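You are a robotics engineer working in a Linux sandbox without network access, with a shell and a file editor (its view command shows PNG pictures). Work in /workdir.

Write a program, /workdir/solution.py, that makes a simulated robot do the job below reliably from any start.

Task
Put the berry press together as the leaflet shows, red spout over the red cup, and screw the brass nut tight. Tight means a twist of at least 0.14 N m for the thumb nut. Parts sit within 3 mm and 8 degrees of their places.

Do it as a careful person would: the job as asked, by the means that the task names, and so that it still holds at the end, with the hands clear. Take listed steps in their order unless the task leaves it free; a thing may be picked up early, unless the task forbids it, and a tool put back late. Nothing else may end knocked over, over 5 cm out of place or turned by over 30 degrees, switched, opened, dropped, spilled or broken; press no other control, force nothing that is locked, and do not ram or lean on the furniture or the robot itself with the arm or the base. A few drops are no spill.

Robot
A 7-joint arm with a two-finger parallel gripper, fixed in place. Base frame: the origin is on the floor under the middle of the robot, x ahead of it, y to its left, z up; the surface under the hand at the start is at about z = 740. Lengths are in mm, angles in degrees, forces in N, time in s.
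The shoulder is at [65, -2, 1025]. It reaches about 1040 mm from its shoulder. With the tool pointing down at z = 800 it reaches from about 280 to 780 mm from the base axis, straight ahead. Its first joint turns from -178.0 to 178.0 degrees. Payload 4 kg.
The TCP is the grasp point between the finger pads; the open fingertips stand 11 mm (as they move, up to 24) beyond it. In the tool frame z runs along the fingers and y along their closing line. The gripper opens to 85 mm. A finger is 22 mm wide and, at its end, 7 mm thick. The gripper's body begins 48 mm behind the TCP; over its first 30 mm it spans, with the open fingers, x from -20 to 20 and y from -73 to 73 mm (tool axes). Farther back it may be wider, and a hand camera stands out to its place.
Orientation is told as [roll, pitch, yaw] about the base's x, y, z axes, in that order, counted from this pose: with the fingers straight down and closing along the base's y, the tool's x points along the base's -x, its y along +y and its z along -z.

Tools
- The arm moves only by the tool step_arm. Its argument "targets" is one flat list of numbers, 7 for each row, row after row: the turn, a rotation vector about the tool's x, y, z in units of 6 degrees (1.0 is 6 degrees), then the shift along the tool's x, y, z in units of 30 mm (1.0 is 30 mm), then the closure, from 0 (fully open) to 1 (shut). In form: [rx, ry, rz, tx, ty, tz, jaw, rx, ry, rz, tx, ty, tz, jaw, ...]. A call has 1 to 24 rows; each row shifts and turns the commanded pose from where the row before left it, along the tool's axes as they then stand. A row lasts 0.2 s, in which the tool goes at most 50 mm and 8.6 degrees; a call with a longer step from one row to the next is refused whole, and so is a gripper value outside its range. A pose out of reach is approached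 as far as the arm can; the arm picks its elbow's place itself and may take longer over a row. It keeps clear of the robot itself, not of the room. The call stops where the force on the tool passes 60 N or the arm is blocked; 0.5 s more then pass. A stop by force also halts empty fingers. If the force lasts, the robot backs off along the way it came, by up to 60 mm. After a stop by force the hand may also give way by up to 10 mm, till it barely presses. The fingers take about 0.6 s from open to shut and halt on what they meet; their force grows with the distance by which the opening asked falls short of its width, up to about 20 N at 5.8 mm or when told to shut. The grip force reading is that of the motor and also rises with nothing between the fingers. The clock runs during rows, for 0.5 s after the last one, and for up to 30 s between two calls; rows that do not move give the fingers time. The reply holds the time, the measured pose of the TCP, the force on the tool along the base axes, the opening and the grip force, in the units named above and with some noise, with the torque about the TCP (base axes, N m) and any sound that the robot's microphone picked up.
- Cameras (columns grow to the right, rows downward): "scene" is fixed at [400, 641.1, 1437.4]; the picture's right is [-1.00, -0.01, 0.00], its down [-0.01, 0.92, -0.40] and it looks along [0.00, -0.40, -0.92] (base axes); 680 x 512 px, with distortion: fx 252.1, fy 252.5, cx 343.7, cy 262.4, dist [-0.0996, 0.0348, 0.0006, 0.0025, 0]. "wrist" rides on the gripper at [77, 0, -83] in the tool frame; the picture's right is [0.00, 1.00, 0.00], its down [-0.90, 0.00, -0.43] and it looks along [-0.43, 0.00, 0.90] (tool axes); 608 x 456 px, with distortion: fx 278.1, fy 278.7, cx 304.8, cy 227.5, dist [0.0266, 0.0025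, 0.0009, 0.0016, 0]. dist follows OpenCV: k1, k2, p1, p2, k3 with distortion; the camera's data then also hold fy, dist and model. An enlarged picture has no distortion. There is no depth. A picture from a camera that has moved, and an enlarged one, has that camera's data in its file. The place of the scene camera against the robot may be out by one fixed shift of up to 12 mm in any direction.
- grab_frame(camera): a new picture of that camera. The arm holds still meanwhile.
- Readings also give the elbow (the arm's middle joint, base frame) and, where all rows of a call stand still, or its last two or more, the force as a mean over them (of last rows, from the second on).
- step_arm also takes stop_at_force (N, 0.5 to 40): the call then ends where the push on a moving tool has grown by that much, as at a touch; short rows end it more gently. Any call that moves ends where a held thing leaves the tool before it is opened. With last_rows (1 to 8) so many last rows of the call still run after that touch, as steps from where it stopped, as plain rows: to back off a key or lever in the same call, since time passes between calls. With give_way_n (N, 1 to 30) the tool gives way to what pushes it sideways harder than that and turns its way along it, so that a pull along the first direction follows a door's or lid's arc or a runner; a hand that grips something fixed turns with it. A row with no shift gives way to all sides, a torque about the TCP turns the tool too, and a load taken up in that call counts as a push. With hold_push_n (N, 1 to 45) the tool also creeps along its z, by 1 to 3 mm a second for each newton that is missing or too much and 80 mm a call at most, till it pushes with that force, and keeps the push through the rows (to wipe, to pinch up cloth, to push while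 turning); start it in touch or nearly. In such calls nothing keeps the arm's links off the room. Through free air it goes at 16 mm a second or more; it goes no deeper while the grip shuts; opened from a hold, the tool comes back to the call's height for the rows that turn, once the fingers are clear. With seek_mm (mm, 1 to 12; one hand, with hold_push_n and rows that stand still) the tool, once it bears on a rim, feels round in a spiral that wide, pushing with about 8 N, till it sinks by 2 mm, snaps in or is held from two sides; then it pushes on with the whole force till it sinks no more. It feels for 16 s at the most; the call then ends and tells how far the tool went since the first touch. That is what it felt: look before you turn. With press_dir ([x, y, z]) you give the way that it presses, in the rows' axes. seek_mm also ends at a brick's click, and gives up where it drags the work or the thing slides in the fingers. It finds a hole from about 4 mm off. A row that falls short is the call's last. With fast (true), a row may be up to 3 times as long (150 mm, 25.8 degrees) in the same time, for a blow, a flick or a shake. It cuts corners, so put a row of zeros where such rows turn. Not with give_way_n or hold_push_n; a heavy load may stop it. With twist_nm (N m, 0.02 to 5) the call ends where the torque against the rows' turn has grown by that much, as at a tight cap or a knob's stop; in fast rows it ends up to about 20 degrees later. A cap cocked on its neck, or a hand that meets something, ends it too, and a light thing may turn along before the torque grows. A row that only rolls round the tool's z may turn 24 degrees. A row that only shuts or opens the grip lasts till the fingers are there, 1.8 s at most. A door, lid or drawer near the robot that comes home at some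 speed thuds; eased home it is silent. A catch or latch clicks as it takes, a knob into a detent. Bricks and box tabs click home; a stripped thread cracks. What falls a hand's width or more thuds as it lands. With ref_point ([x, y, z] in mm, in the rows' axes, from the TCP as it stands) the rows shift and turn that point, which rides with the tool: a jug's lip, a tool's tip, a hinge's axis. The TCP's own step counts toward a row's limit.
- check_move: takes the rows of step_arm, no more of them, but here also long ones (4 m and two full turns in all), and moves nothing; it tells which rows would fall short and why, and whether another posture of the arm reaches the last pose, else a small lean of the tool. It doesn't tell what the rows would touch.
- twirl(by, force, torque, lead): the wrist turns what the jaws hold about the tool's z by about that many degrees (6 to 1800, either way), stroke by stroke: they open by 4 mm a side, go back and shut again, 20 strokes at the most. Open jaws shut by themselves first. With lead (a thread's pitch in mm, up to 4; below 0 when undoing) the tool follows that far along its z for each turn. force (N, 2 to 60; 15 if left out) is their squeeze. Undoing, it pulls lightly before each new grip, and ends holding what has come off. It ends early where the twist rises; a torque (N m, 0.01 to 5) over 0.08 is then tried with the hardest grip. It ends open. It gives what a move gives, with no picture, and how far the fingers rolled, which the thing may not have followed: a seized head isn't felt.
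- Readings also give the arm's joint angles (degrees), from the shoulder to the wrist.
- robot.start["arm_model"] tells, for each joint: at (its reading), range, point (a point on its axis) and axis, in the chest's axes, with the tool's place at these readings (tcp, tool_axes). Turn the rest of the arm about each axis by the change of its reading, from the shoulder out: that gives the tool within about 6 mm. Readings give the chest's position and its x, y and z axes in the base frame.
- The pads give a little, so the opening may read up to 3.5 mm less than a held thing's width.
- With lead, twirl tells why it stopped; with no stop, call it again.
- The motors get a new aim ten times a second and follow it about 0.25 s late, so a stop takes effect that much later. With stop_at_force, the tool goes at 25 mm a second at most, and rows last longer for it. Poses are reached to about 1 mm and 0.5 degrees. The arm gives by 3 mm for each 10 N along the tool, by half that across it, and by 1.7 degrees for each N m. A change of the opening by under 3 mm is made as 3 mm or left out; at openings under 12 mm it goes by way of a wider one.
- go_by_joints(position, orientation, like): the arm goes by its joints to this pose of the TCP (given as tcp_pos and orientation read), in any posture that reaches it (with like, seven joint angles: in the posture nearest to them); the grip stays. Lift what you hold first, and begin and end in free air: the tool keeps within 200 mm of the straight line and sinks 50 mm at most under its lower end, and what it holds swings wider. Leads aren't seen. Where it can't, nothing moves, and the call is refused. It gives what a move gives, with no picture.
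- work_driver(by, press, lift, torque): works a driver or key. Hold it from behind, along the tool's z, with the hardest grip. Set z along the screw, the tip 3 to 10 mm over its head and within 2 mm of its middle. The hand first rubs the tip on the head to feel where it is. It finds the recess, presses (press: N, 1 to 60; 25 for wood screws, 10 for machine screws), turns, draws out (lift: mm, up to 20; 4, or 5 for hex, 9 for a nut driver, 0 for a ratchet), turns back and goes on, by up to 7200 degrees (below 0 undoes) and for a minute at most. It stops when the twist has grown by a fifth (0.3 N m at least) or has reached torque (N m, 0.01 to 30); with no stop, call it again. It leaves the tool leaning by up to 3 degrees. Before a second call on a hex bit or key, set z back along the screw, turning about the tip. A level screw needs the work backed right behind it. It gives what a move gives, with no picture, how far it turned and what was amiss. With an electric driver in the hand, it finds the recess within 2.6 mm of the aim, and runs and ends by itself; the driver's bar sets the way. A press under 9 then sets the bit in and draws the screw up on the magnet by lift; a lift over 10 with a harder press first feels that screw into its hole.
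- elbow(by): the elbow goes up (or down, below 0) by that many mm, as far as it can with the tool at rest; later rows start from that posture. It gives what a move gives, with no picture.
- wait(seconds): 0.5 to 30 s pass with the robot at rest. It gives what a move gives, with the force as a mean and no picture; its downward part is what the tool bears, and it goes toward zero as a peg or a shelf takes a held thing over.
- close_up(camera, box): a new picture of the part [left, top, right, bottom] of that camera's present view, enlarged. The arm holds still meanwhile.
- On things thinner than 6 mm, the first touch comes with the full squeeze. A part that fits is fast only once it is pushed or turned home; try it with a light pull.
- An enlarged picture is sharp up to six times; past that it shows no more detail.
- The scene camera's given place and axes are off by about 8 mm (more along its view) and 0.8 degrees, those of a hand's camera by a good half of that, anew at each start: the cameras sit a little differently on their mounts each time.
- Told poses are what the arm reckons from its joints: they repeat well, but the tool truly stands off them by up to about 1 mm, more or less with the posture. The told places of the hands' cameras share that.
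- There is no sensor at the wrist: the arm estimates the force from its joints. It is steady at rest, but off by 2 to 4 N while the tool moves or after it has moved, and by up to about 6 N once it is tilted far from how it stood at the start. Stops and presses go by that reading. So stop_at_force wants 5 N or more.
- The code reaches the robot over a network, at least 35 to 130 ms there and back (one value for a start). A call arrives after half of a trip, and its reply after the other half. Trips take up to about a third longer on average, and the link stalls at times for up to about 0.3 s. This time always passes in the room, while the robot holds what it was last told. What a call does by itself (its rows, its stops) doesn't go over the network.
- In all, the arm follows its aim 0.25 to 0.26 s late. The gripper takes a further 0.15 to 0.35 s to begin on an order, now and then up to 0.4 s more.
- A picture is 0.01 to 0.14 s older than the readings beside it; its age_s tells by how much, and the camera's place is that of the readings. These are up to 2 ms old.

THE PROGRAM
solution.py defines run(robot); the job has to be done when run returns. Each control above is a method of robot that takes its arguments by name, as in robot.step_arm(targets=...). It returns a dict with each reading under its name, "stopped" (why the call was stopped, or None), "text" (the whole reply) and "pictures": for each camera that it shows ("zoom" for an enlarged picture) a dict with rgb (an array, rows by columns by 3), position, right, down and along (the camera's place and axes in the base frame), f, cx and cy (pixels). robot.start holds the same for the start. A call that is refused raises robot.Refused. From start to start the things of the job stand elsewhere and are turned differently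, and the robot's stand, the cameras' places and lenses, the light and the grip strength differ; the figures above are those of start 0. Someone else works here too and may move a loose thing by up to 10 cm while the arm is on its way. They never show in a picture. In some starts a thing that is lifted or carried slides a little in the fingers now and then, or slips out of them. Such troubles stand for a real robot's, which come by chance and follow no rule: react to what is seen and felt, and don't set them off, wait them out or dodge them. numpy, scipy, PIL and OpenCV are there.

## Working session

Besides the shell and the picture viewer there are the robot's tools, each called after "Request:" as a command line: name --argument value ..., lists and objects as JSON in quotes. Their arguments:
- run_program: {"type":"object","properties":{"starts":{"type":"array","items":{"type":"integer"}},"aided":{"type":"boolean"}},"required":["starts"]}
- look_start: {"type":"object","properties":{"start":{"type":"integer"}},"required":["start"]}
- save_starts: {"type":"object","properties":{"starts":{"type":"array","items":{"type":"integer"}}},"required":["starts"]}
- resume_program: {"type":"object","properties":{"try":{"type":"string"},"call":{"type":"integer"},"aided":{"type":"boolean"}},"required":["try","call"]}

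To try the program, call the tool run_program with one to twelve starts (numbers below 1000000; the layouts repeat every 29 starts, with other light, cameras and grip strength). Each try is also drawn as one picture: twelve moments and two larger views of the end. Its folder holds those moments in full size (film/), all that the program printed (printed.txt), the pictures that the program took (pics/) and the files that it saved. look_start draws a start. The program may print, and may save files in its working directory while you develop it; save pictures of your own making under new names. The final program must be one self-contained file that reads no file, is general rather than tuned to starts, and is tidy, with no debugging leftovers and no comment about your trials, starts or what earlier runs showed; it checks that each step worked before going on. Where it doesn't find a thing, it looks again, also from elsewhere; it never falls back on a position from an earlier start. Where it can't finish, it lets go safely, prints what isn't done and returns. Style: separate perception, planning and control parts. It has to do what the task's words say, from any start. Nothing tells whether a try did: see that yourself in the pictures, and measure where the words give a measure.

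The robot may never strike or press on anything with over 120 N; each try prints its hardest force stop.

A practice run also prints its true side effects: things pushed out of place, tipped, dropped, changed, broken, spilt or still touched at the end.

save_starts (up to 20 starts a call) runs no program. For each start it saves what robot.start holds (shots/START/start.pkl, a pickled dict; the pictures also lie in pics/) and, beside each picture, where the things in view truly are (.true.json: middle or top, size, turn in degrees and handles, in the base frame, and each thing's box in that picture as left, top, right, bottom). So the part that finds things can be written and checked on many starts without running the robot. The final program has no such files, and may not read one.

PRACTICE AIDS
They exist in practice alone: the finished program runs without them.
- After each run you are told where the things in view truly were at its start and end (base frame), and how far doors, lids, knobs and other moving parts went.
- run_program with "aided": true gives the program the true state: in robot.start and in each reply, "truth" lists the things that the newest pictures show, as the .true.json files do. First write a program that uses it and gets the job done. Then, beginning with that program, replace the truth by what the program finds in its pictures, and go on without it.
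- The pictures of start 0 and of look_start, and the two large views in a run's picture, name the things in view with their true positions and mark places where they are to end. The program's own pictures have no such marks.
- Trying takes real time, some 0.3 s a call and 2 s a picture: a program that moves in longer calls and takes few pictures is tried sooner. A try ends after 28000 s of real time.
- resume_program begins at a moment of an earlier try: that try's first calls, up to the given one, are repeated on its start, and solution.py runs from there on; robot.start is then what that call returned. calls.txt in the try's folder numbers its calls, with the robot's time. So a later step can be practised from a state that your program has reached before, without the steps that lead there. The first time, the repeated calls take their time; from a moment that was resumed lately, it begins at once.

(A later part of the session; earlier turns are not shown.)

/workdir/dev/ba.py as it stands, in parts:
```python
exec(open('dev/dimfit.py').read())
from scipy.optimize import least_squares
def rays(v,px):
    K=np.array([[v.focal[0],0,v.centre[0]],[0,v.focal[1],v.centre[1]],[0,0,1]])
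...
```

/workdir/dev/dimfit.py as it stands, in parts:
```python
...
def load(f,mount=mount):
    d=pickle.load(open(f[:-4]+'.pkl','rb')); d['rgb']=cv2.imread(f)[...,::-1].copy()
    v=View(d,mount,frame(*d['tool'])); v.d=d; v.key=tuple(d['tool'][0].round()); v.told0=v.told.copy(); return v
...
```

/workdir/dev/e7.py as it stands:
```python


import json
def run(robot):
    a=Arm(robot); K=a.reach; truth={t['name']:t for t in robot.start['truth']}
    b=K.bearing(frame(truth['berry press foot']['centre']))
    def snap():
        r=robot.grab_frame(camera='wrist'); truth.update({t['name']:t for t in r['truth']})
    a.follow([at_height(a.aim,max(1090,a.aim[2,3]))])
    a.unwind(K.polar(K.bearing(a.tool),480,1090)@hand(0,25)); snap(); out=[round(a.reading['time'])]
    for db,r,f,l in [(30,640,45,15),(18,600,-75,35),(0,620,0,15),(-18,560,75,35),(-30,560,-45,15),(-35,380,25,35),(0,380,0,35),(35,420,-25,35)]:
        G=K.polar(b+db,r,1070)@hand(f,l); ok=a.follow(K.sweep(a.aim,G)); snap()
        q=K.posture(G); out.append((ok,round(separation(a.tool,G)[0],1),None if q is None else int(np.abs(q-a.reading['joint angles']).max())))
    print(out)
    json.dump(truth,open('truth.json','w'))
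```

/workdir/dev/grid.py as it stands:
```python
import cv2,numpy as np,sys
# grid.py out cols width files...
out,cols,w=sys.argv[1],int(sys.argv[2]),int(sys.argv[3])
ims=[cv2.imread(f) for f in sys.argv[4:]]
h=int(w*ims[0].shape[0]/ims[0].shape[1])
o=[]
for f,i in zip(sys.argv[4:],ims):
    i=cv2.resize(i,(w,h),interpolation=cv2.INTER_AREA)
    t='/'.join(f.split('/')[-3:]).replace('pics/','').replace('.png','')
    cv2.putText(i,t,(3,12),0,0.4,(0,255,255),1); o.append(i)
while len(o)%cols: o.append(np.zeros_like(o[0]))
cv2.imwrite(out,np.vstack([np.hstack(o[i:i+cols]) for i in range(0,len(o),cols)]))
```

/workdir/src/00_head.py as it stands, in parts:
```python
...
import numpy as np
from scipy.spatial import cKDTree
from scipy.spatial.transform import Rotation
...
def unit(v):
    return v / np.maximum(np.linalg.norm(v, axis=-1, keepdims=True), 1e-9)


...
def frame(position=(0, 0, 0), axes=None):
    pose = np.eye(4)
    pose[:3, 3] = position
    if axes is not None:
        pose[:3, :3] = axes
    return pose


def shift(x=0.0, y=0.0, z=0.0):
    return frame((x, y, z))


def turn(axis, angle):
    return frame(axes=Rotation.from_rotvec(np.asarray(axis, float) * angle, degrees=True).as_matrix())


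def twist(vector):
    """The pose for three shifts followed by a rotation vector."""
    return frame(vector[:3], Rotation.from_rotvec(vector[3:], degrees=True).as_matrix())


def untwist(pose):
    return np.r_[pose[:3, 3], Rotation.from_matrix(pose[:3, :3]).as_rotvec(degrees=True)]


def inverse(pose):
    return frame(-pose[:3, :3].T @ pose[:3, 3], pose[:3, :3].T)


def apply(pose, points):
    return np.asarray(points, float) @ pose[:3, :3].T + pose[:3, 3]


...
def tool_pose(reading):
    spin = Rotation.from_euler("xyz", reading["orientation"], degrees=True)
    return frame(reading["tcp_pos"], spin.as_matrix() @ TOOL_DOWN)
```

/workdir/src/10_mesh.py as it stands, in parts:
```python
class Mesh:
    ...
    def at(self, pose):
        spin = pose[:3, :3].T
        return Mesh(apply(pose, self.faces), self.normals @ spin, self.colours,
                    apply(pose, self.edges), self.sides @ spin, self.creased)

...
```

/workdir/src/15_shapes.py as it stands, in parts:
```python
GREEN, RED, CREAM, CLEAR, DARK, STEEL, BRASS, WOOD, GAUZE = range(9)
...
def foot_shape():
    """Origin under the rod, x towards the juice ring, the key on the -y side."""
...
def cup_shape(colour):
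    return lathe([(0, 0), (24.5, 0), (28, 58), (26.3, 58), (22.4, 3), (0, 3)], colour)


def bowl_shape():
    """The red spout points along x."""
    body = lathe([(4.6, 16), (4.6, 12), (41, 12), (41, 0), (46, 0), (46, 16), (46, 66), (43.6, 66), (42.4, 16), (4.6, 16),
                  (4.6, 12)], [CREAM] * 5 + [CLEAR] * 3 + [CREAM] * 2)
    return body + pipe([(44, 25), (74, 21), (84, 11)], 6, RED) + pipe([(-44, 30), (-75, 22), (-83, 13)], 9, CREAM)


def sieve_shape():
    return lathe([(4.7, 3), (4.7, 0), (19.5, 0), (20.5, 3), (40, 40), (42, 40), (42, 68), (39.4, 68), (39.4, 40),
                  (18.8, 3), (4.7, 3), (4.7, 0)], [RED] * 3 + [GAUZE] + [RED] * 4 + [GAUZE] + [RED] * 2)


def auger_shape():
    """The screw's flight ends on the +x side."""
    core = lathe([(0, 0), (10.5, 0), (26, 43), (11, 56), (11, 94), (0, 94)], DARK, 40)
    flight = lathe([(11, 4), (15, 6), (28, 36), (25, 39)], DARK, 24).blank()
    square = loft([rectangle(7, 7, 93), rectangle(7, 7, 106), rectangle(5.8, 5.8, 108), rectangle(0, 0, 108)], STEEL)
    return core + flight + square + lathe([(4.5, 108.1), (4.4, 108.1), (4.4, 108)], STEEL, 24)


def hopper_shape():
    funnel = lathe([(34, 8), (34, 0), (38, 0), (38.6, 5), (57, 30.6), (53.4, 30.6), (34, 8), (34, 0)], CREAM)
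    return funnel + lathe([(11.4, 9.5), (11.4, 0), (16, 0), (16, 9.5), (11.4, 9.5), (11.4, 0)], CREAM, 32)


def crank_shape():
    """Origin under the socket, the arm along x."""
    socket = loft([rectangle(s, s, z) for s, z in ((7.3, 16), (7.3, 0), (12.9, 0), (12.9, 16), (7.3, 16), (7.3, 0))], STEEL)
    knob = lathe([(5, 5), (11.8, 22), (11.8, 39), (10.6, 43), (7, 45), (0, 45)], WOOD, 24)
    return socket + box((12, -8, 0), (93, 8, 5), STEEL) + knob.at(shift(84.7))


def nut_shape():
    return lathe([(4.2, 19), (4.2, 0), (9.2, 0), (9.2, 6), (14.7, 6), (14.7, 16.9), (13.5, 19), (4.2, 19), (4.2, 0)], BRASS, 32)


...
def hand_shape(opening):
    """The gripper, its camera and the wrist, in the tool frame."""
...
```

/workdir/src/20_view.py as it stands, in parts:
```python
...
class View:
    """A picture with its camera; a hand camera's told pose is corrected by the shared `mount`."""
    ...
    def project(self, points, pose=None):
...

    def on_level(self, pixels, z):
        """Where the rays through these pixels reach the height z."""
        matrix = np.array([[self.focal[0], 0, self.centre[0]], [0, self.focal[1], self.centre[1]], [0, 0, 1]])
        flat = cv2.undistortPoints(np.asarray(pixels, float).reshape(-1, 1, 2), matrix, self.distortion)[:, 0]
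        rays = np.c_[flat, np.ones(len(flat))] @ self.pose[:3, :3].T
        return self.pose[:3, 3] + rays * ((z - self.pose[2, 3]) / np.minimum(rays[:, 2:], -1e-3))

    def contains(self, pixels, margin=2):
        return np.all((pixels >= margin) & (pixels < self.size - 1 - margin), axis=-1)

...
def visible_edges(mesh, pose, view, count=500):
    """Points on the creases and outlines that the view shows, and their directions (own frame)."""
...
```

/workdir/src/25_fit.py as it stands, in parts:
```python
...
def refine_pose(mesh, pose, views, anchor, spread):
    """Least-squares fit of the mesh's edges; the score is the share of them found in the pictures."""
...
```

Request:
run_program --starts '[0,1,2,3,4,5,6,7,8,9,11,12]' --aided true

```text
start 0: the program ran to its end; ended at 33 s after 19 calls; force stops 0; side effects: none; picture: runs/017_start0/film.png
truly, at the start (base frame, mm): berry press foot middle [456.0, 532.0, 854.0], turned -40.0 degrees; pulp cup middle [252.0, 440.0, 769.0], turned -169.0 degrees; juice cup middle [422.0, 171.0, 769.0], turned -15.0 degrees; press bowl middle [239.0, 788.0, 773.0], turned 43.0 degrees; cone sieve middle [134.0, 593.0, 774.0], turned -71.0 degrees; auger middle [483.0, 274.0, 806.0], turned -42.0 degrees; hopper middle [627.0, 327.0, 755.0], turned -90.0 degrees; berry press crank middle [365.0, 348.0, 762.0], turned -113.0 degrees; thumb nut middle [581.0, 184.0, 749.0], turned 152.0 degrees; green hood middle [57.0, 750.0, 765.0], turned -45.0 degrees; drying board middle [500.0, 260.0, 763.0], turned -42.0 degrees
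truly, at the end (base frame, mm): berry press foot middle [456.0, 532.0, 854.0], turned -40.0 degrees; pulp cup middle [252.0, 440.0, 769.0], turned -169.0 degrees; juice cup middle [422.0, 171.0, 769.0], turned -15.0 degrees; press bowl middle [239.0, 788.0, 773.0], turned 43.0 degrees; cone sieve middle [134.0, 593.0, 774.0], turned -71.0 degrees; auger middle [483.0, 274.0, 806.0], turned -42.0 degrees; hopper middle [627.0, 327.0, 755.0], turned -90.0 degrees; berry press crank middle [365.0, 348.0, 762.0], turned -113.0 degrees; thumb nut middle [581.0, 184.0, 749.0], turned 152.0 degrees; green hood middle [57.0, 750.0, 765.0], turned -45.0 degrees
truly, parts that move: egg box lid turns from 0 (shut) to 150 (open) degrees: -0 at the start, -0 to -0 on the way, -0 at the end
[7, (True, 2.0, 11), (True, 1.6, 24), (True, 1.6, 2), (True, 1.5, 15), (True, 3.4, 18), (True, 2.9, 48), (True, 1.7, 7), (True, 1.0, 51)]

start 1: the program ran to its end; ended at 34 s after 19 calls; force stops 0; side effects: none; picture: runs/017_start1/film.png
truly, at the start (base frame, mm): berry press foot middle [477.0, 535.0, 854.0], turned -44.0 degrees; pulp cup middle [232.0, 539.0, 769.0], turned -141.0 degrees; juice cup middle [380.0, 417.0, 769.0], turned 91.0 degrees; press bowl middle [278.0, 785.0, 773.0], turned 53.0 degrees; cone sieve middle [167.0, 621.0, 774.0], turned 80.0 degrees; auger middle [480.0, 163.0, 794.0], turned 48.0 degrees; hopper middle [655.0, 371.0, 755.0], turned -143.0 degrees; berry press crank middle [313.0, 484.0, 762.0], turned 61.0 degrees; thumb nut middle [584.0, 300.0, 749.0], turned 130.0 degrees; drying board middle [520.0, 220.0, 763.0], turned -19.0 degrees
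truly, at the end (base frame, mm): berry press foot middle [477.0, 535.0, 854.0], turned -44.0 degrees; pulp cup middle [232.0, 539.0, 769.0], turned -141.0 degrees; juice cup middle [380.0, 417.0, 769.0], turned 91.0 degrees; press bowl middle [278.0, 785.0, 773.0], turned 53.0 degrees; cone sieve middle [167.0, 621.0, 774.0], turned 80.0 degrees; auger middle [480.0, 163.0, 794.0], turned 48.0 degrees; hopper middle [655.0, 371.0, 755.0], turned -143.0 degrees; berry press crank middle [313.0, 484.0, 762.0], turned 61.0 degrees; thumb nut middle [584.0, 300.0, 749.0], turned 130.0 degrees
truly, parts that move: egg box lid turns from 0 (shut) to 150 (open) degrees: -0 at the start, -0 to -0 on the way, -0 at the end
[8, (True, 1.2, 16), (True, 0.4, 24), (True, 0.9, 2), (True, 1.0, 16), (True, 1.3, 21), (True, 1.0, 50), (True, 1.2, 6), (True, 0.8, 59)]

start 2: the program ran to its end; ended at 39 s after 20 calls; force stops 0; side effects: none; picture: runs/017_start2/film.png
truly, at the start (base frame, mm): berry press foot middle [399.0, 472.0, 854.0], turned -47.0 degrees; pulp cup middle [306.0, 378.0, 769.0], turned -9.0 degrees; juice cup middle [405.0, 145.0, 769.0], turned -123.0 degrees; press bowl middle [216.0, 647.0, 773.0], turned 135.0 degrees; cone sieve middle [102.0, 519.0, 774.0], turned -33.0 degrees; auger middle [375.0, 291.0, 794.0], turned -170.0 degrees; hopper middle [573.0, 337.0, 755.0], turned -118.0 degrees; berry press crank middle [206.0, 365.0, 762.0], turned -36.0 degrees; thumb nut middle [624.0, 224.0, 749.0], turned 54.0 degrees; egg box lid middle [630.0, -106.0, 814.0], turned to -0.0 degrees (shut 0.0, open 150.0); egg box middle [629.0, -106.0, 773.0], turned 145.0 degrees; drying board middle [479.0, 192.0, 763.0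], turned -45.0 degrees
truly, at the end (base frame, mm): berry press foot middle [399.0, 472.0, 854.0], turned -47.0 degrees; pulp cup middle [306.0, 378.0, 769.0], turned -9.0 degrees; juice cup middle [405.0, 145.0, 769.0], turned -123.0 degrees; press bowl middle [216.0, 647.0, 773.0], turned 135.0 degrees; cone sieve middle [102.0, 519.0, 774.0], turned -33.0 degrees; auger middle [375.0, 291.0, 794.0], turned -170.0 degrees; hopper middle [573.0, 337.0, 755.0], turned -118.0 degrees; berry press crank middle [206.0, 365.0, 762.0], turned -36.0 degrees; thumb nut middle [624.0, 224.0, 749.0], turned 54.0 degrees; green hood middle [21.0, 714.0, 765.0], turned -45.0 degrees
truly, parts that move: egg box lid turns from 0 (shut) to 150 (open) degrees: -0 at the start, -0 to -0 on the way, -0 at the end
[9, (True, 2.5, 33), (True, 1.8, 7), (True, 0.6, 12), (True, 1.0, 36), (True, 0.8, 3), (True, 0.8, 29), (True, 1.4, 21), (True, 1.9, 19)]

start 3: the program ran to its end; ended at 39 s after 19 calls; force stops 0; side effects: none; picture: runs/017_start3/film.png
truly, at the start (base frame, mm): berry press foot middle [476.0, 496.0, 854.0], turned -51.0 degrees; pulp cup middle [133.0, 539.0, 769.0], turned 93.0 degrees; juice cup middle [470.0, 152.0, 769.0], turned -120.0 degrees; press bowl middle [219.0, 724.0, 773.0], turned 54.0 degrees; cone sieve middle [63.0, 633.0, 774.0], turned 44.0 degrees; auger middle [359.0, 258.0, 794.0], turned -124.0 degrees; hopper middle [655.0, 338.0, 755.0], turned 118.0 degrees; berry press crank middle [256.0, 436.0, 762.0], turned -112.0 degrees; thumb nut middle [569.0, 166.0, 754.0], turned -45.0 degrees; egg box lid middle [665.0, -70.0, 814.0], turned to -0.0 degrees (shut 0.0, open 150.0); egg box middle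 [665.0, -71.0, 773.0], turned 145.0 degrees; drying board middle [515.0, 228.0, 763.0], turned -45.0 degrees
truly, at the end (base frame, mm): berry press foot middle [476.0, 496.0, 854.0], turned -51.0 degrees; pulp cup middle [133.0, 539.0, 769.0], turned 93.0 degrees; juice cup middle [470.0, 152.0, 769.0], turned -120.0 degrees; press bowl middle [219.0, 724.0, 773.0], turned 54.0 degrees; cone sieve middle [63.0, 633.0, 774.0], turned 44.0 degrees; auger middle [359.0, 258.0, 794.0], turned -124.0 degrees; hopper middle [655.0, 338.0, 755.0], turned 118.0 degrees; berry press crank middle [256.0, 436.0, 762.0], turned -112.0 degrees; thumb nut middle [569.0, 166.0, 754.0], turned -45.0 degrees
truly, parts that move: egg box lid turns from 0 (shut) to 150 (open) degrees: -0 at the start, -0 to -0 on the way, -0 at the end
[9, (True, 2.9, 32), (True, 2.6, 8), (True, 1.8, 11), (True, 2.7, 35), (True, 1.6, 4), (True, 1.2, 32), (True, 2.1, 19), (True, 3.4, 70)]

start 4: the program ran to its end; ended at 34 s after 19 calls; force stops 0; side effects: none; picture: runs/017_start4/film.png
truly, at the start (base frame, mm): berry press foot middle [746.0, 202.0, 854.0], turned -85.0 degrees; pulp cup middle [538.0, 359.0, 769.0], turned 171.0 degrees; juice cup middle [575.0, 81.0, 769.0], turned 68.0 degrees; press bowl middle [744.0, 470.0, 773.0], turned -118.0 degrees; cone sieve middle [548.0, 473.0, 774.0], turned -107.0 degrees; auger middle [497.0, -34.0, 794.0], turned 140.0 degrees; hopper middle [745.0, -36.0, 755.0], turned -149.0 degrees; berry press crank middle [603.0, 181.0, 762.0], turned -28.0 degrees; thumb nut middle [534.0, -114.0, 753.0], turned -109.0 degrees
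truly, at the end (base frame, mm): berry press foot middle [746.0, 202.0, 854.0], turned -85.0 degrees; pulp cup middle [538.0, 359.0, 769.0], turned 171.0 degrees; juice cup middle [575.0, 81.0, 769.0], turned 68.0 degrees; press bowl middle [744.0, 470.0, 773.0], turned -118.0 degrees; cone sieve middle [548.0, 473.0, 774.0], turned -107.0 degrees; auger middle [497.0, -34.0, 794.0], turned 140.0 degrees; hopper middle [745.0, -36.0, 755.0], turned -149.0 degrees; berry press crank middle [603.0, 181.0, 762.0], turned -28.0 degrees; thumb nut middle [534.0, -114.0, 753.0], turned -109.0 degrees
truly, parts that move: egg box lid turns from 0 (shut) to 150 (open) degrees: -0 at the start, -0 to -0 on the way, -0 at the end
[9, (True, 0.7, 9), (True, 0.5, 34), (True, 0.5, 11), (True, 0.5, 5), (True, 1.5, 29), (True, 1.3, 50), (True, 0.7, 5), (True, 1.1, 55)]

start 5: the program ran to its end; ended at 36 s after 19 calls; force stops 0; side effects: none; picture: runs/017_start5/film.png
truly, at the start (base frame, mm): berry press foot middle [341.0, 600.0, 854.0], turned -47.0 degrees; pulp cup middle [255.0, 504.0, 769.0], turned -27.0 degrees; juice cup middle [418.0, 239.0, 769.0], turned 107.0 degrees; press bowl middle [153.0, 774.0, 773.0], turned -22.0 degrees; cone sieve middle [124.0, 553.0, 774.0], turned -46.0 degrees; auger middle [209.0, 414.0, 794.0], turned -56.0 degrees; hopper middle [581.0, 452.0, 755.0], turned -54.0 degrees; berry press crank middle [324.0, 375.0, 762.0], turned -135.0 degrees; thumb nut middle [485.0, 366.0, 761.0], turned 84.0 degrees
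truly, at the end (base frame, mm): berry press foot middle [341.0, 600.0, 854.0], turned -47.0 degrees; pulp cup middle [255.0, 504.0, 769.0], turned -27.0 degrees; juice cup middle [418.0, 239.0, 769.0], turned 107.0 degrees; press bowl middle [153.0, 774.0, 773.0], turned -22.0 degrees; cone sieve middle [124.0, 553.0, 774.0], turned -46.0 degrees; auger middle [209.0, 414.0, 794.0], turned -56.0 degrees; hopper middle [581.0, 452.0, 755.0], turned -54.0 degrees; berry press crank middle [324.0, 375.0, 762.0], turned -135.0 degrees; thumb nut middle [485.0, 366.0, 761.0], turned 84.0 degrees
truly, parts that move: egg box lid turns from 0 (shut) to 150 (open) degrees: -0 at the start, -0 to -0 on the way, -0 at the end
[7, (True, 0.7, 15), (True, 0.7, 2), (True, 1.6, 17), (True, 1.8, 42), (True, 1.7, 1), (True, 2.4, 24), (True, 1.7, 26), (False, 47.7, 8)]

start 6: the program ran to its end; ended at 33 s after 19 calls; force stops 0; side effects: none; picture: runs/017_start6/film.png
truly, at the start (base frame, mm): berry press foot middle [504.0, 438.0, 854.0], turned -56.0 degrees; pulp cup middle [388.0, 617.0, 769.0], turned 55.0 degrees; juice cup middle [431.0, 301.0, 769.0], turned 63.0 degrees; press bowl middle [293.0, 762.0, 773.0], turned -145.0 degrees; cone sieve middle [188.0, 560.0, 774.0], turned 61.0 degrees; auger middle [413.0, 245.0, 772.0], turned -132.0 degrees; hopper middle [666.0, 287.0, 755.0], turned 148.0 degrees; berry press crank middle [297.0, 407.0, 762.0], turned 44.0 degrees; thumb nut middle [530.0, 141.0, 752.0], turned 57.0 degrees; drying board middle [516.0, 206.0, 763.0], turned -75.0 degrees
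truly, at the end (base frame, mm): berry press foot middle [504.0, 438.0, 854.0], turned -56.0 degrees; pulp cup middle [388.0, 617.0, 769.0], turned 55.0 degrees; juice cup middle [431.0, 301.0, 769.0], turned 63.0 degrees; press bowl middle [293.0, 762.0, 773.0], turned -145.0 degrees; cone sieve middle [188.0, 560.0, 774.0], turned 61.0 degrees; auger middle [413.0, 245.0, 772.0], turned -132.0 degrees; hopper middle [666.0, 287.0, 755.0], turned 148.0 degrees; berry press crank middle [297.0, 407.0, 762.0], turned 44.0 degrees; thumb nut middle [530.0, 141.0, 752.0], turned 57.0 degrees; green hood middle [92.0, 714.0, 765.0], turned -45.0 degrees
truly, parts that move: egg box lid turns from 0 (shut) to 150 (open) degrees: -0 at the start, -0 to -0 on the way, -0 at the end
[9, (True, 1.4, 19), (True, 1.2, 23), (True, 1.0, 1), (True, 0.9, 17), (True, 0.8, 18), (True, 1.3, 46), (True, 0.6, 8), (True, 1.1, 61)]

start 7: the program ran to its end; ended at 34 s after 19 calls; force stops 0; side effects: none; picture: runs/017_start7/film.png
truly, at the start (base frame, mm): berry press foot middle [435.0, 513.0, 854.0], turned -45.0 degrees; pulp cup middle [163.0, 643.0, 769.0], turned -15.0 degrees; juice cup middle [359.0, 376.0, 769.0], turned 134.0 degrees; press bowl middle [260.0, 745.0, 773.0], turned 154.0 degrees; cone sieve middle [111.0, 503.0, 774.0], turned 102.0 degrees; auger middle [450.0, 168.0, 794.0], turned 146.0 degrees; hopper middle [586.0, 326.0, 755.0], turned -147.0 degrees; berry press crank middle [262.0, 475.0, 762.0], turned 173.0 degrees; thumb nut middle [609.0, 206.0, 749.0], turned -83.0 degrees; drying board middle [499.0, 210.0, 763.0], turned -40.0 degrees
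truly, at the end (base frame, mm): berry press foot middle [435.0, 513.0, 854.0], turned -45.0 degrees; pulp cup middle [163.0, 643.0, 769.0], turned -15.0 degrees; juice cup middle [359.0, 376.0, 769.0], turned 134.0 degrees; press bowl middle [260.0, 745.0, 773.0], turned 154.0 degrees; cone sieve middle [111.0, 503.0, 774.0], turned 102.0 degrees; auger middle [450.0, 168.0, 794.0], turned 146.0 degrees; hopper middle [586.0, 326.0, 755.0], turned -147.0 degrees; berry press crank middle [262.0, 475.0, 762.0], turned 173.0 degrees; thumb nut middle [609.0, 206.0, 749.0], turned -83.0 degrees; green hood middle [57.0, 750.0, 765.0], turned -45.0 degrees
truly, parts that move: egg box lid turns from 0 (shut) to 150 (open) degrees: -0 at the start, -0 to -0 on the way, -0 at the end
[8, (True, 1.1, 20), (True, 0.7, 21), (True, 1.5, 0), (True, 0.8, 19), (True, 1.2, 16), (True, 0.6, 45), (True, 0.7, 9), (True, 0.6, 50)]

start 8: the program ran to its end; ended at 33 s after 19 calls; force stops 0; side effects: none; picture: runs/017_start8/film.png
truly, at the start (base frame, mm): berry press foot middle [489.0, 529.0, 854.0], turned -46.0 degrees; pulp cup middle [228.0, 595.0, 769.0], turned -37.0 degrees; juice cup middle [341.0, 389.0, 769.0], turned -130.0 degrees; press bowl middle [289.0, 704.0, 773.0], turned -28.0 degrees; cone sieve middle [294.0, 512.0, 774.0], turned 51.0 degrees; auger middle [595.0, 150.0, 763.0], turned 92.0 degrees; hopper middle [651.0, 344.0, 755.0], turned -3.0 degrees; berry press crank middle [430.0, 346.0, 762.0], turned 86.0 degrees; thumb nut middle [503.0, 157.0, 749.0], turned -177.0 degrees; drying board middle [529.0, 273.0, 763.0], turned -49.0 degrees
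truly, at the end (base frame, mm): berry press foot middle [489.0, 529.0, 854.0], turned -46.0 degrees; pulp cup middle [228.0, 595.0, 769.0], turned -37.0 degrees; juice cup middle [341.0, 389.0, 769.0], turned -130.0 degrees; press bowl middle [289.0, 704.0, 773.0], turned -28.0 degrees; cone sieve middle [294.0, 512.0, 774.0], turned 51.0 degrees; auger middle [595.0, 150.0, 763.0], turned 92.0 degrees; hopper middle [651.0, 344.0, 755.0], turned -3.0 degrees; berry press crank middle [430.0, 346.0, 762.0], turned 86.0 degrees; thumb nut middle [503.0, 157.0, 749.0], turned -177.0 degrees; green hood middle [127.0, 750.0, 765.0], turned -45.0 degrees
truly, parts that move: egg box lid turns from 0 (shut) to 150 (open) degrees: -0 at the start, -0 to -0 on the way, -0 at the end
[9, (True, 2.3, 22), (True, 2.0, 20), (True, 0.3, 1), (True, 1.0, 21), (True, 1.3, 15), (True, 0.7, 46), (True, 0.9, 9), (True, 2.1, 63)]

start 9: the program ran to its end; ended at 36 s after 19 calls; force stops 0; side effects: none; picture: runs/017_start9/film.png
truly, at the start (base frame, mm): berry press foot middle [314.0, 489.0, 854.0], turned 131.0 degrees; pulp cup middle [174.0, 435.0, 769.0], turned -174.0 degrees; juice cup middle [284.0, 319.0, 769.0], turned 11.0 degrees; press bowl middle [162.0, 670.0, 773.0], turned 39.0 degrees; cone sieve middle [-9.0, 670.0, 774.0], turned 136.0 degrees; auger middle [358.0, 243.0, 806.0], turned -45.0 degrees; hopper middle [482.0, 355.0, 755.0], turned 127.0 degrees; berry press crank middle [80.0, 485.0, 762.0], turned 49.0 degrees; thumb nut middle [462.0, 227.0, 749.0], turned 80.0 degrees; drying board middle [373.0, 228.0, 763.0], turned -45.0 degrees; leaflet middle [457.0, 679.0, 873.0], turned -46.0 degrees
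truly, at the end (base frame, mm): berry press foot middle [314.0, 489.0, 854.0], turned 131.0 degrees; pulp cup middle [174.0, 435.0, 769.0], turned -174.0 degrees; juice cup middle [284.0, 319.0, 769.0], turned 11.0 degrees; press bowl middle [162.0, 670.0, 773.0], turned 39.0 degrees; cone sieve middle [-9.0, 670.0, 774.0], turned 136.0 degrees; auger middle [358.0, 243.0, 806.0], turned -45.0 degrees; hopper middle [482.0, 355.0, 755.0], turned 127.0 degrees; berry press crank middle [80.0, 485.0, 762.0], turned 49.0 degrees; thumb nut middle [462.0, 227.0, 749.0], turned 80.0 degrees
truly, parts that move: egg box lid turns from 0 (shut) to 150 (open) degrees: -0 at the start, -0 to -0 on the way, -0 at the end
[8, (True, 1.6, 19), (True, 0.9, 5), (True, 1.6, 14), (True, 0.9, 39), (True, 0.9, 0), (True, 0.5, 27), (True, 0.9, 23), (False, 36.8, 10)]

start 11: the program ran to its end; ended at 34 s after 19 calls; force stops 0; side effects: none; picture: runs/017_start11/film.png
truly, at the start (base frame, mm): berry press foot middle [448.0, 603.0, 854.0], turned -43.0 degrees; pulp cup middle [447.0, 385.0, 769.0], turned -24.0 degrees; juice cup middle [286.0, 402.0, 769.0], turned 145.0 degrees; press bowl middle [222.0, 729.0, 773.0], turned -40.0 degrees; cone sieve middle [217.0, 553.0, 774.0], turned 12.0 degrees; auger middle [474.0, 219.0, 794.0], turned -109.0 degrees; hopper middle [613.0, 393.0, 755.0], turned 150.0 degrees; berry press crank middle [340.0, 482.0, 762.0], turned 111.0 degrees; thumb nut middle [361.0, 315.0, 749.0], turned 22.0 degrees
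truly, at the end (base frame, mm): berry press foot middle [448.0, 603.0, 854.0], turned -43.0 degrees; pulp cup middle [447.0, 385.0, 769.0], turned -24.0 degrees; juice cup middle [286.0, 402.0, 769.0], turned 145.0 degrees; press bowl middle [222.0, 729.0, 773.0], turned -40.0 degrees; cone sieve middle [217.0, 553.0, 774.0], turned 12.0 degrees; auger middle [474.0, 219.0, 794.0], turned -109.0 degrees; hopper middle [613.0, 393.0, 755.0], turned 150.0 degrees; berry press crank middle [340.0, 482.0, 762.0], turned 111.0 degrees; thumb nut middle [361.0, 315.0, 749.0], turned 22.0 degrees
truly, parts that move: egg box lid turns from 0 (shut) to 150 (open) degrees: -0 at the start, -0 to -0 on the way, -0 at the end
[6, (True, 0.7, 8), (True, 1.1, 15), (True, 0.8, 5), (True, 1.9, 27), (True, 2.8, 9), (True, 2.6, 42), (True, 1.2, 11), (True, 1.8, 50)]

start 12: the program ran to its end; ended at 31 s after 19 calls; force stops 0; side effects: none; picture: runs/017_start12/film.png
truly, at the start (base frame, mm): berry press foot middle [327.0, 601.0, 854.0], turned -50.0 degrees; pulp cup middle [173.0, 561.0, 769.0], turned 68.0 degrees; juice cup middle [321.0, 377.0, 769.0], turned -11.0 degrees; press bowl middle [186.0, 822.0, 773.0], turned -125.0 degrees; cone sieve middle [91.0, 633.0, 774.0], turned 25.0 degrees; auger middle [392.0, 215.0, 794.0], turned 129.0 degrees; hopper middle [506.0, 379.0, 755.0], turned -11.0 degrees; berry press crank middle [251.0, 439.0, 762.0], turned 65.0 degrees; thumb nut middle [222.0, 502.0, 749.0], turned -125.0 degrees; green hood middle [-14.0, 820.0, 765.0], turned -45.0 degrees
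truly, at the end (base frame, mm): berry press foot middle [327.0, 601.0, 854.0], turned -50.0 degrees; pulp cup middle [173.0, 561.0, 769.0], turned 68.0 degrees; juice cup middle [321.0, 377.0, 769.0], turned -11.0 degrees; press bowl middle [186.0, 822.0, 773.0], turned -125.0 degrees; cone sieve middle [91.0, 633.0, 774.0], turned 25.0 degrees; auger middle [392.0, 215.0, 794.0], turned 129.0 degrees; hopper middle [506.0, 379.0, 755.0], turned -11.0 degrees; berry press crank middle [251.0, 439.0, 762.0], turned 65.0 degrees; thumb nut middle [222.0, 502.0, 749.0], turned -125.0 degrees
truly, parts that move: egg box lid turns from 0 (shut) to 150 (open) degrees: -0 at the start, -0 to -0 on the way, -0 at the end
[3, (True, 0.6, 2), (True, 0.7, 2), (True, 0.5, 17), (True, 0.6, 42), (True, 0.5, 1), (True, 0.2, 23), (True, 1.1, 27), (False, 49.1, 8)]
```

```bash
cd /workdir
ls runs/017_start9/pics | head -30; cat runs/017_start9/pics/002_wrist.json; python3 dev/grid.py view/g.png 3 608 runs/017_start9/pics/00[1-9]_wrist.png;  python3 dev/grid.py view/h.png 3 608 runs/017_start{5,9,12}/film/11*
```

```text
000_scene.json
000_scene.png
000_wrist.json
000_wrist.png
004_wrist.json
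004_wrist.png
006_wrist.json
006_wrist.png
009_wrist.json
009_wrist.png
011_wrist.json
011_wrist.png
014_wrist.json
014_wrist.png
016_wrist.json
016_wrist.png
019_wrist.json
019_wrist.png
021_wrist.json
021_wrist.png
024_wrist.json
024_wrist.pngcat: runs/017_start9/pics/002_wrist.json: No such file or directory
```

View /workdir/view/g.png

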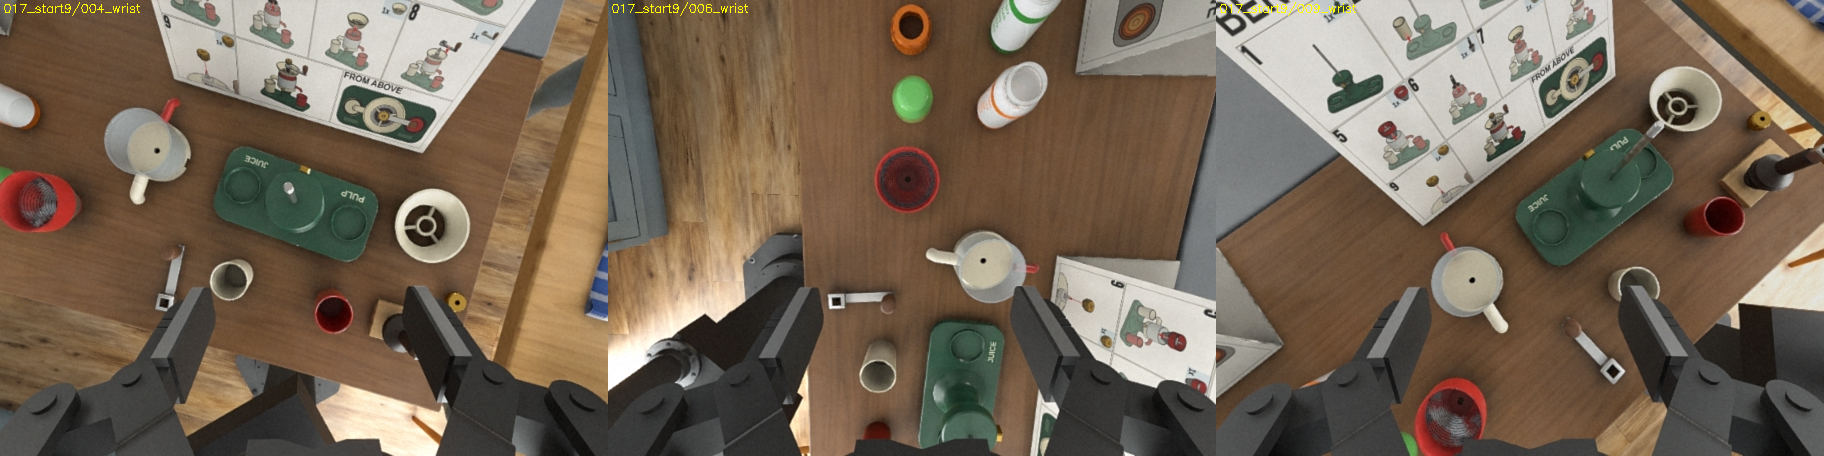

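View /workdir/view/h.png

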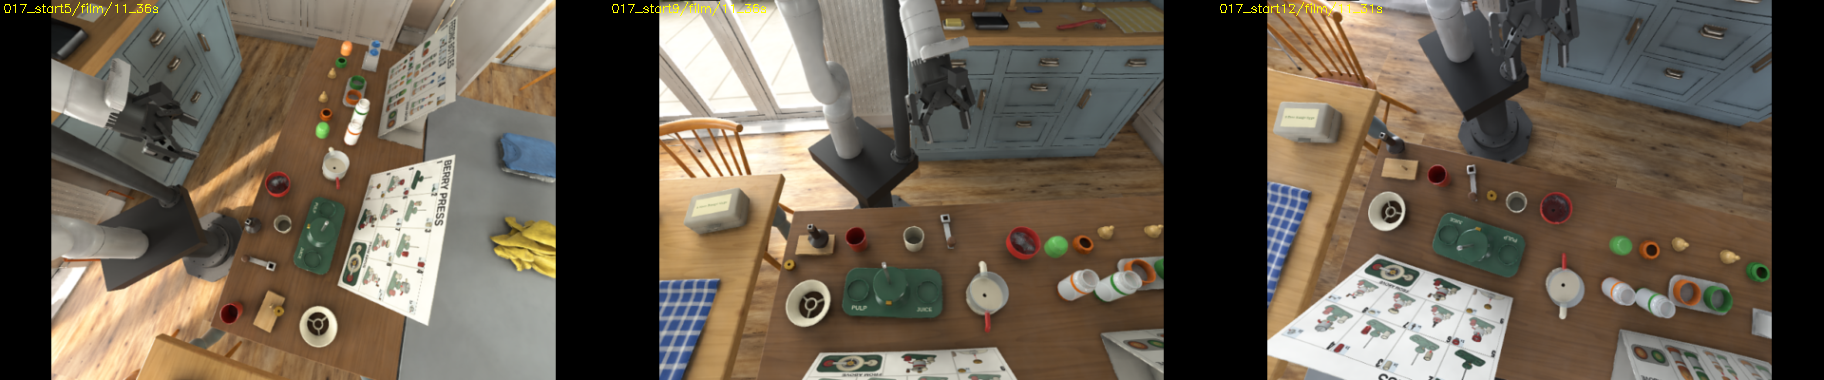

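```bash
cd /workdir
cat runs/017_start9/pics/004_wrist.json; echo; cat runs/017_start9/truth.json | head -c 1500; echo; python3 - <<'EOF'
import pickle,numpy as np,json
for f in ('00_head',): exec(open(f'/workdir/src/{f}.py').read())
for s in range(15):
    st=pickle.load(open(f'/workdir/shots/{s}/start.pkl','rb')); p=st['pictures']['wrist']
    C=inverse(tool_pose(st))@frame(p['position'],np.array([p[k] for k in ('right','down','along')]).T)
    print(s,C[:3,3].round(1),C[:3,2].round(3),p['f'],p['cx'],p['cy'],p.get('dist'),p['rgb'].shape, st['pictures']['scene']['rgb'].shape)
print(list(st),list(p))
EOF
```

```text
{"position": [310.3, 449.8, 1196.7], "right": [0.876, -0.4823, -0.0032], "down": [-0.4822, -0.876, 0.012], "along": [-0.0086, -0.009, -0.9999], "f": 278.1, "cx": 304.8, "cy": 227.5, "fy": 278.7, "dist": [0.0266, 0.0025, 0.0009, 0.0016, 0], "model": "radial", "age_s": 0.04}
{"berry press foot": {"name": "berry press foot", "centre": [314.0, 489.0, 854.0], "size": [256.0, 124.0, 228.0], "yaw": 131.0, "tilt": 0, "foot_top_z": [740.0, 968.0]}, "pulp cup": {"name": "pulp cup", "centre": [174.0, 435.0, 769.0], "size": [56.0, 56.0, 58.0], "yaw": -174.0, "tilt": 0, "foot_top_z": [740.0, 798.0]}, "juice cup": {"name": "juice cup", "centre": [284.0, 319.0, 769.0], "size": [56.0, 56.0, 58.0], "yaw": 11.0, "tilt": 0, "foot_top_z": [740.0, 798.0]}, "press bowl": {"name": "press bowl", "centre": [162.0, 670.0, 773.0], "size": [179.0, 92.0, 66.0], "yaw": 39.0, "tilt": 0, "foot_top_z": [740.0, 806.0]}, "cone sieve": {"name": "cone sieve", "centre": [-9.0, 670.0, 774.0], "size": [83.0, 83.0, 68.0], "yaw": 136.0, "tilt": 0, "foot_top_z": [740.0, 808.0]}, "auger": {"name": "auger", "centre": [358.0, 243.0, 806.0], "size": [61.0, 58.0, 108.0], "yaw": -45.0, "tilt": 0, "foot_top_z":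 [752.0, 860.0]}, "hopper": {"name": "hopper", "centre": [482.0, 355.0, 755.0], "size": [112.0, 112.0, 31.0], "yaw": 127.0, "tilt": 0, "foot_top_z": [740.0, 771.0]}, "berry press crank": {"name": "berry press crank", "centre": [80.0, 485.0, 762.0], "size": [110.0, 26.0, 45.0], "yaw": 49.0, "tilt": 0, "foot_top_z": [740.0, 785.0]}, "thumb nut": {"name": "thumb nut", "centre": [462.0, 227.0, 749.0], "size": [29.0, 29.0, 19.0], "yaw": 80.0, "tilt": 0, "foot_top_z": [740.0, 759.0]}, "drying board": {"name": "drying board", "centre": [373.0, 228.0, 763.0], "size": [110.0, 60.0, 47.0], "yaw": 
0 [ 76.9  -0.  -82.5] [-0.43   0.     0.903] 278.1 304.8 227.5 [0.0266 0.0025 0.0009 0.0016 0.    ] (456, 608, 3) (512, 680, 3)
1 [ 76.9  -0.1 -82.5] [-0.431  0.001  0.902] 278.1 304.8 227.5 [0.0266 0.0025 0.0009 0.0016 0.    ] (456, 608, 3) (512, 680, 3)
2 [ 76.5   0.  -82.3] [-0.432 -0.     0.902] 278.1 304.8 227.5 [0.0266 0.0025 0.0009 0.0016 0.    ] (456, 608, 3) (512, 680, 3)
3 [ 77.1  -0.1 -82.5] [-0.431 -0.001  0.903] 278.1 304.8 227.5 [0.0266 0.0025 0.0009 0.0016 0.    ] (456, 608, 3) (512, 680, 3)
4 [ 77.1   0.2 -82.6] [-0.429  0.001  0.903] 278.1 304.8 227.5 [0.0266 0.0025 0.0009 0.0016 0.    ] (456, 608, 3) (512, 680, 3)
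5 [ 76.7   0.2 -82.5] [-0.43   0.     0.903] 278.1 304.8 227.5 [0.0266 0.0025 0.0009 0.0016 0.    ] (456, 608, 3) (512, 680, 3)
6 [ 76.6   0.3 -82.8] [-0.428  0.     0.904] 278.1 304.8 227.5 [0.0266 0.0025 0.0009 0.0016 0.    ] (456, 608, 3) (512, 680, 3)
7 [ 76.5  -0.3 -82.7] [-0.429  0.001  0.903] 278.1 304.8 227.5 [0.0266 0.0025 0.0009 0.0016 0.    ] (456, 608, 3) (512, 680, 3)
8 [ 76.8   0.1 -82.4] [-0.429  0.     0.903] 278.1 304.8 227.5 [0.0266 0.0025 0.0009 0.0016 0.    ] (456, 608, 3) (512, 680, 3)
9 [ 76.6   0.2 -82.5] [-0.429 -0.     0.903] 278.1 304.8 227.5 [0.0266 0.0025 0.0009 0.0016 0.    ] (456, 608, 3) (512, 680, 3)
10 [ 76.9  -0.2 -82.4] [-0.432  0.     0.902] 278.1 304.8 227.5 [0.0266 0.0025 0.0009 0.0016 0.    ] (456, 608, 3) (512, 680, 3)
11 [ 77.1   0.4 -82.9] [-0.43   0.     0.903] 278.1 304.8 227.5 [0.0266 0.0025 0.0009 0.0016 0.    ] (456, 608, 3) (512, 680, 3)
12 [ 76.7  -0.1 -82.8] [-0.431  0.     0.902] 278.1 304.8 227.5 [0.0266 0.0025 0.0009 0.0016 0.    ] (456, 608, 3) (512, 680, 3)
13 [ 76.8  -0.2 -82.4] [-0.43  -0.     0.903] 278.1 304.8 227.5 [0.0266 0.0025 0.0009 0.0016 0.    ] (456, 608, 3) (512, 680, 3)
14 [ 76.9   0.2 -82.6] [-0.431  0.002  0.903] 278.1 304.8 227.5 [0.0266 0.0025 0.0009 0.0016 0.    ] (456, 608, 3) (512, 680, 3)
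['stopped', 'text', 'time', 'tcp_pos', 'orientation', 'ft_force', 'wrist_torque', 'grip_width', 'gripper_force', 'joint angles', 'elbow', 'chest position', 'chest axes', 'pictures', 'arm_model'] ['position', 'right', 'down', 'along', 'f', 'cx', 'cy', 'fy', 'dist', 'model', 'age_s', 'rgb']
```

```bash
cd /workdir; python3 - <<'EOF'
import re
s=open('src/00_head.py').read()
s=s.replace("from scipy.spatial import cKDTree","from scipy.optimize import least_squares\nfrom scipy.spatial import cKDTree")
open('src/00_head.py','w').write(s)
s=open('src/20_view.py').read()
old=s[s.index('    def on_level'):s.index('    def contains')]
new='''    def rays(self, pixels):
        """The directions of these pixels in the camera's own frame."""
        matrix = np.array([[self.focal[0], 0, self.centre[0]], [0, self.focal[1], self.centre[1]], [0, 0, 1]])
        flat = cv2.undistortPoints(np.asarray(pixels, float).reshape(-1, 1, 2), matrix, self.distortion)[:, 0]
        return unit(np.c_[flat, np.ones(len(flat))])

    def on_level(self, pixels, z):
        """Where the rays through these pixels reach the height z."""
        rays = self.rays(pixels) @ self.pose[:3, :3].T
        return self.pose[:3, 3] + rays * ((z - self.pose[2, 3]) / np.minimum(rays[:, 2:], -1e-3))

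'''
s=s.replace(old,new)
open('src/20_view.py','w').write(s)
EOF
cat > src/30_calibrate.py <<'EOF'


def ray_gaps(mount, first, second, rays, other_rays):
    """By how many pixels' worth pairs of rays miss each other, and whether they meet at a fair range."""
    a, b = first.told @ mount, second.told @ mount
    rays, other_rays, baseline = rays @ a[:3, :3].T, other_rays @ b[:3, :3].T, (b - a)[:3, 3]
    normals = np.cross(rays, other_rays)
    spread = np.linalg.norm(normals, axis=1) + 1e-9
    ranges = np.array([np.sum(np.cross(baseline, r) * normals, axis=1) / spread ** 2 for r in (rays, other_rays)])
    gaps = normals @ baseline / spread / (0.4 + 0.0008 * np.linalg.norm(ranges, axis=0))
    return gaps, (spread > 0.05) & np.all((ranges > 150) & (ranges < 1200), axis=0)


def calibrate(views):
    """The correction to the hand camera's told pose under which the features of the views agree best."""
    detector, features, pairs = cv2.SIFT_create(1500, contrastThreshold=0.015), [], []
    for view in views:
        spots, looks = detector.detectAndCompute(cv2.cvtColor(view.rgb, cv2.COLOR_RGB2GRAY), None)
        features.append((view, view.rays(np.array([spot.pt for spot in spots]) - 0.25), looks))
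    for (first, rays, looks), (second, other_rays, other_looks) in itertools.combinations(features, 2):
        matches = np.array([(best.queryIdx, best.trainIdx) for best, next_best in
                            cv2.BFMatcher().knnMatch(looks, other_looks, k=2)
                            if best.distance < 0.75 * next_best.distance], int).reshape(-1, 2)
        rays, other_rays = rays[matches[:, 0]], other_rays[matches[:, 1]]
        gaps, fair = ray_gaps(np.eye(4), first, second, rays, other_rays)
        fair &= np.abs(gaps) < 25
        pairs.append((first, second, rays[fair], other_rays[fair]))

    def misfit(vector):
        return np.concatenate([ray_gaps(twist(vector), *pair)[0] for pair in pairs] + [vector / (5, 5, 10, 0.6, 0.6, 0.6)])

    vector = np.zeros(6)
    for tolerance in (5, 2, 1, 0.5):
        vector = least_squares(misfit, vector, loss="cauchy", f_scale=tolerance).x
    return twist(vector)
EOF
cat > dev/sv.py <<'EOF'
import glob,json,pickle,time,sys
for f in sorted(glob.glob('/workdir/src/[0-5]*.py')): exec(open(f).read())
CAM=frame((76.8,0,-82.5),Rotation.from_matrix(np.array([[0,1,0],[-.9028,0,-.43],[-.43,0,.9028]]).T).as_matrix())
def pic(f):
    d=json.load(open(f[:-4]+'.json')); d['rgb']=cv2.imread(f)[...,::-1].copy(); return d
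def survey(s,run='017',n=9):
    mount=np.eye(4); vs=[]
    for f in sorted(glob.glob(f'/workdir/runs/{run}_start{s}/pics/*_wrist.png'))[1:n+1]:
        v=View(pic(f),mount,None); v.tool=v.told@inverse(CAM); v.screens=[hand_shape(85)[0].at(v.tool)]; vs.append(v)
    return vs,mount,json.load(open(f'/workdir/runs/{run}_start{s}/truth.json'))
SHAPES={'berry press foot':foot_shape(),'pulp cup':cup_shape(CREAM),'juice cup':cup_shape(RED),'press bowl':bowl_shape(),'cone sieve':sieve_shape(),'auger':auger_shape(),'hopper':hopper_shape(),'berry press crank':crank_shape(),'thumb nut':nut_shape()}
def true_pose(t):
    return shift(t['centre'][0],t['centre'][1],t['foot_top_z'][0])@turn(Z,t['yaw'])@shift({'berry press crank':-42,'press bowl':2,'auger':-1}.get(t['name'],0))
STARTS=[0,1,2,3,4,5,6,7,8,9,11,12]
def overlay(v,items,k=1.5):
    im=cv2.resize(v.rgb[...,::-1],None,fx=k,fy=k,interpolation=cv2.INTER_CUBIC)
    for mesh,pose in items:
        p,w=visible_edges(mesh,pose,v,600)
        for u in ((v.project(apply(pose,p))+0.5)*k-0.5).round().astype(int): im[u[1]:u[1]+1,u[0]:u[0]+1]=(255,0,255)
    return im
EOF
cat > dev/c1.py <<'EOF'
exec(open('/workdir/dev/sv.py').read())
M={}
for s in STARTS:
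    vs,mount,T=survey(s); t=time.time(); mount[:]=calibrate(vs); M[s]=mount.copy()
    print(s,untwist(mount).round(2),round(time.time()-t,1),'halves',untwist(calibrate(vs[::2])).round(1),untwist(calibrate(vs[1::2])).round(1))
    o=[]
    for n in ('berry press foot','pulp cup','juice cup','cone sieve','hopper'):
        P=true_pose(T[n]); f=refine_pose(SHAPES[n],P,vs,P,np.array((2,2,2,0,0,2*(n[0]=='b')))); f=refine_pose(SHAPES[n],f.pose,vs,P,np.array((2,2,2,0,0,2*(n[0]=='b'))))
        o.append(f"{(f.pose-P)[:3,3].round(1)} {f.score:.2f}")
    print('    ',*o)
pickle.dump(M,open('/workdir/dev/mounts.pkl','wb'))
EOF
python3 dev/c1.py
```

```text
0 [ 1.66  0.51 -9.86 -0.08  0.04 -0.04] 1.6 halves [  2.    0.  -11.3  -0.1   0.   -0. ] [ 2.  -2.2 -5.2 -0.4  0.1  0.2]
     [ 1.   0.  -0.1] 0.86 [ 0.5 -0.6  2.3] 0.90 [ 0.4 -0.9  0.4] 0.79 [ 0.8 -0.6 -1. ] 0.79 [-0.2 -0.5  0.2] 0.79
1 [-1.12 -1.42 -5.72  0.04  0.29 -0.2 ] 1.6 halves [ 0.8 -0.7 -6.1  0.1  0.1 -0.3] [-4.2  9.8  5.9  0.8  0.8  0.6]
     [0.7 1.2 0.3] 0.81 [0.7 0.3 1. ] 0.89 [ 0.2  2.4 -0.5] 0.73 [ 0.2  1.3 -2.2] 0.80 [0.1 1.1 0.8] 0.77
2 [ 1.23 -0.01  6.39  0.39  0.4   0.07] 1.4 halves [ 0.9  0.7 10.2  0.4  0.4  0.1] [ 1.4 -0.2  7.5  0.3  0.6  0.4]
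     [-0.5 -0.5  0.2] 0.78 [-0.1  0.   1.8] 0.86 [-0.3  0.5  2.4] 0.75 [-0.3 -0.1 -1.5] 0.87 [ 0.1  0.6 -0.6] 0.77
3 [ 3.06  5.   -7.8   0.36 -0.45  0.58] 1.6 halves [ 3.4  5.8 -4.   0.4 -0.5  0.6] [ 1.3  4.9 -2.1  0.3 -0.3  0.6]
     [ 0.3 -0.9  0.1] 0.75 [ 0.9 -1.2  2.4] 0.86 [ 0.9  0.2 -0.7] 0.67 [ 0.9 -0.8 -0.3] 0.81 [-0.1 -1.3  0.1] 0.76
4 [-3.34  0.77  8.78 -0.07 -0.17 -0.26] 1.6 halves [-3.9  0.5  6.3 -0.1 -0.1 -0.2] [-3.7  1.3  9.8 -0.  -0.1 -0.2]
     [-0.6  0.5 -0.2] 0.76 [-0.5  0.4  2.5] 0.84 [-1.  -1.6 -0.8] 0.69 [-0.7 -0.3 -0.9] 0.79 [-0.5  0.9 -0.4] 0.72
5 [ 3.29  0.32  2.22  0.38  0.19 -0.53] 1.5 halves [ 3.7  0.6  0.5  0.4  0.1 -0.5] [ 2.5 -0.4  6.2  0.3  0.2 -0.6]
     [-0.9 -0.6  0.2] 0.81 [ 0.2 -0.8  1.7] 0.91 [-1.1  0.1  0.6] 0.79 [ 0.1 -1.  -1.3] 0.86 [-0.6 -0.2 -0.2] 0.77
6 [-3.79 -0.64  4.04 -0.22  0.35  0.19] 1.3 halves [-2.9 -0.1  3.1 -0.1  0.3  0.1] [-2.3 -1.   6.  -0.3  0.4  0.6]
     [-1.   0.2  0.4] 0.73 [-1.6 -0.4  2.7] 0.82 [-0.1 -3.  -0.5] 0.72 [-1.  -0.2 -0.7] 0.80 [-1.1  0.1  0.4] 0.71
7 [ 0.98 -0.08 -6.98 -0.22  0.32  0.05] 1.7 halves [ 0.8 -0.7 -6.5 -0.3  0.3  0.1] [ 0.3 -1.5 -5.  -0.4  0.4  0.1]
     [ 0.  -0.3  1.2] 0.77 [-0.   0.8  2.8] 0.88 [-0.5  0.7 -3.9] 0.73 [-0.7  0.  -0.4] 0.79 [-0.4  0.5  1. ] 0.81
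8 [ 3.59 -4.58 -6.5  -0.35  0.57  0.34] 1.6 halves [ 4.5 -3.2 -4.7 -0.2  0.5  0.2] [ 2.7 -2.9  4.  -0.4  0.8  0.7]
     [ 0.1 -0.4 -0.8] 0.79 [0.  0.1 0.7] 0.87 [ 0.2  1.1 -0.5] 0.74 [ 0.3 -0.1 -1.7] 0.81 [-0.5 -0.8 -0.5] 0.74
9 [-2.53 -4.58 -6.26 -0.17  0.34  0.28] 1.4 halves [-1.7 -4.2 -6.6 -0.1  0.3  0.2] [-4.1 -1.6 -7.   0.2  0.5  0.3]
     [-0.4 -0.   0.5] 0.79 [-0.2  0.5  1.9] 0.89 [0.8 1.3 0.1] 0.75 [-1.3 -0.6 -1.4] 0.78 [-0.6  1.  -0.2] 0.81
11 [ 0.76 -3.23  3.25 -0.81  0.08 -0.13] 1.6 halves [ 0.7 -2.   5.7 -0.7  0.1 -0.2] [ 6.8  8.  34.8 -0.  -0.3  0.2]
     [ 0.4  1.1 -0.5] 0.83 [-0.   1.1  1.6] 0.88 [0.3 0.9 1.9] 0.69 [ 0.7  0.3 -2.1] 0.83 [-0.4  0.9 -0.9] 0.75
12 [-0.53  2.82 -0.03  0.14  0.22  0.29] 1.8 halves [-2.2  3.9 -4.8  0.2  0.3  0.4] [-20.3   2.2 -10.6  -0.1   2.3  -0.6]
     [-0.7 -0.3 -0.9] 0.74 [ 0.3 -0.1  1. ] 0.82 [-0.1 -0.9  3.1] 0.71 [ 0.3 -0.8 -2.2] 0.76 [-1.   0.8 -0. ] 0.77
```

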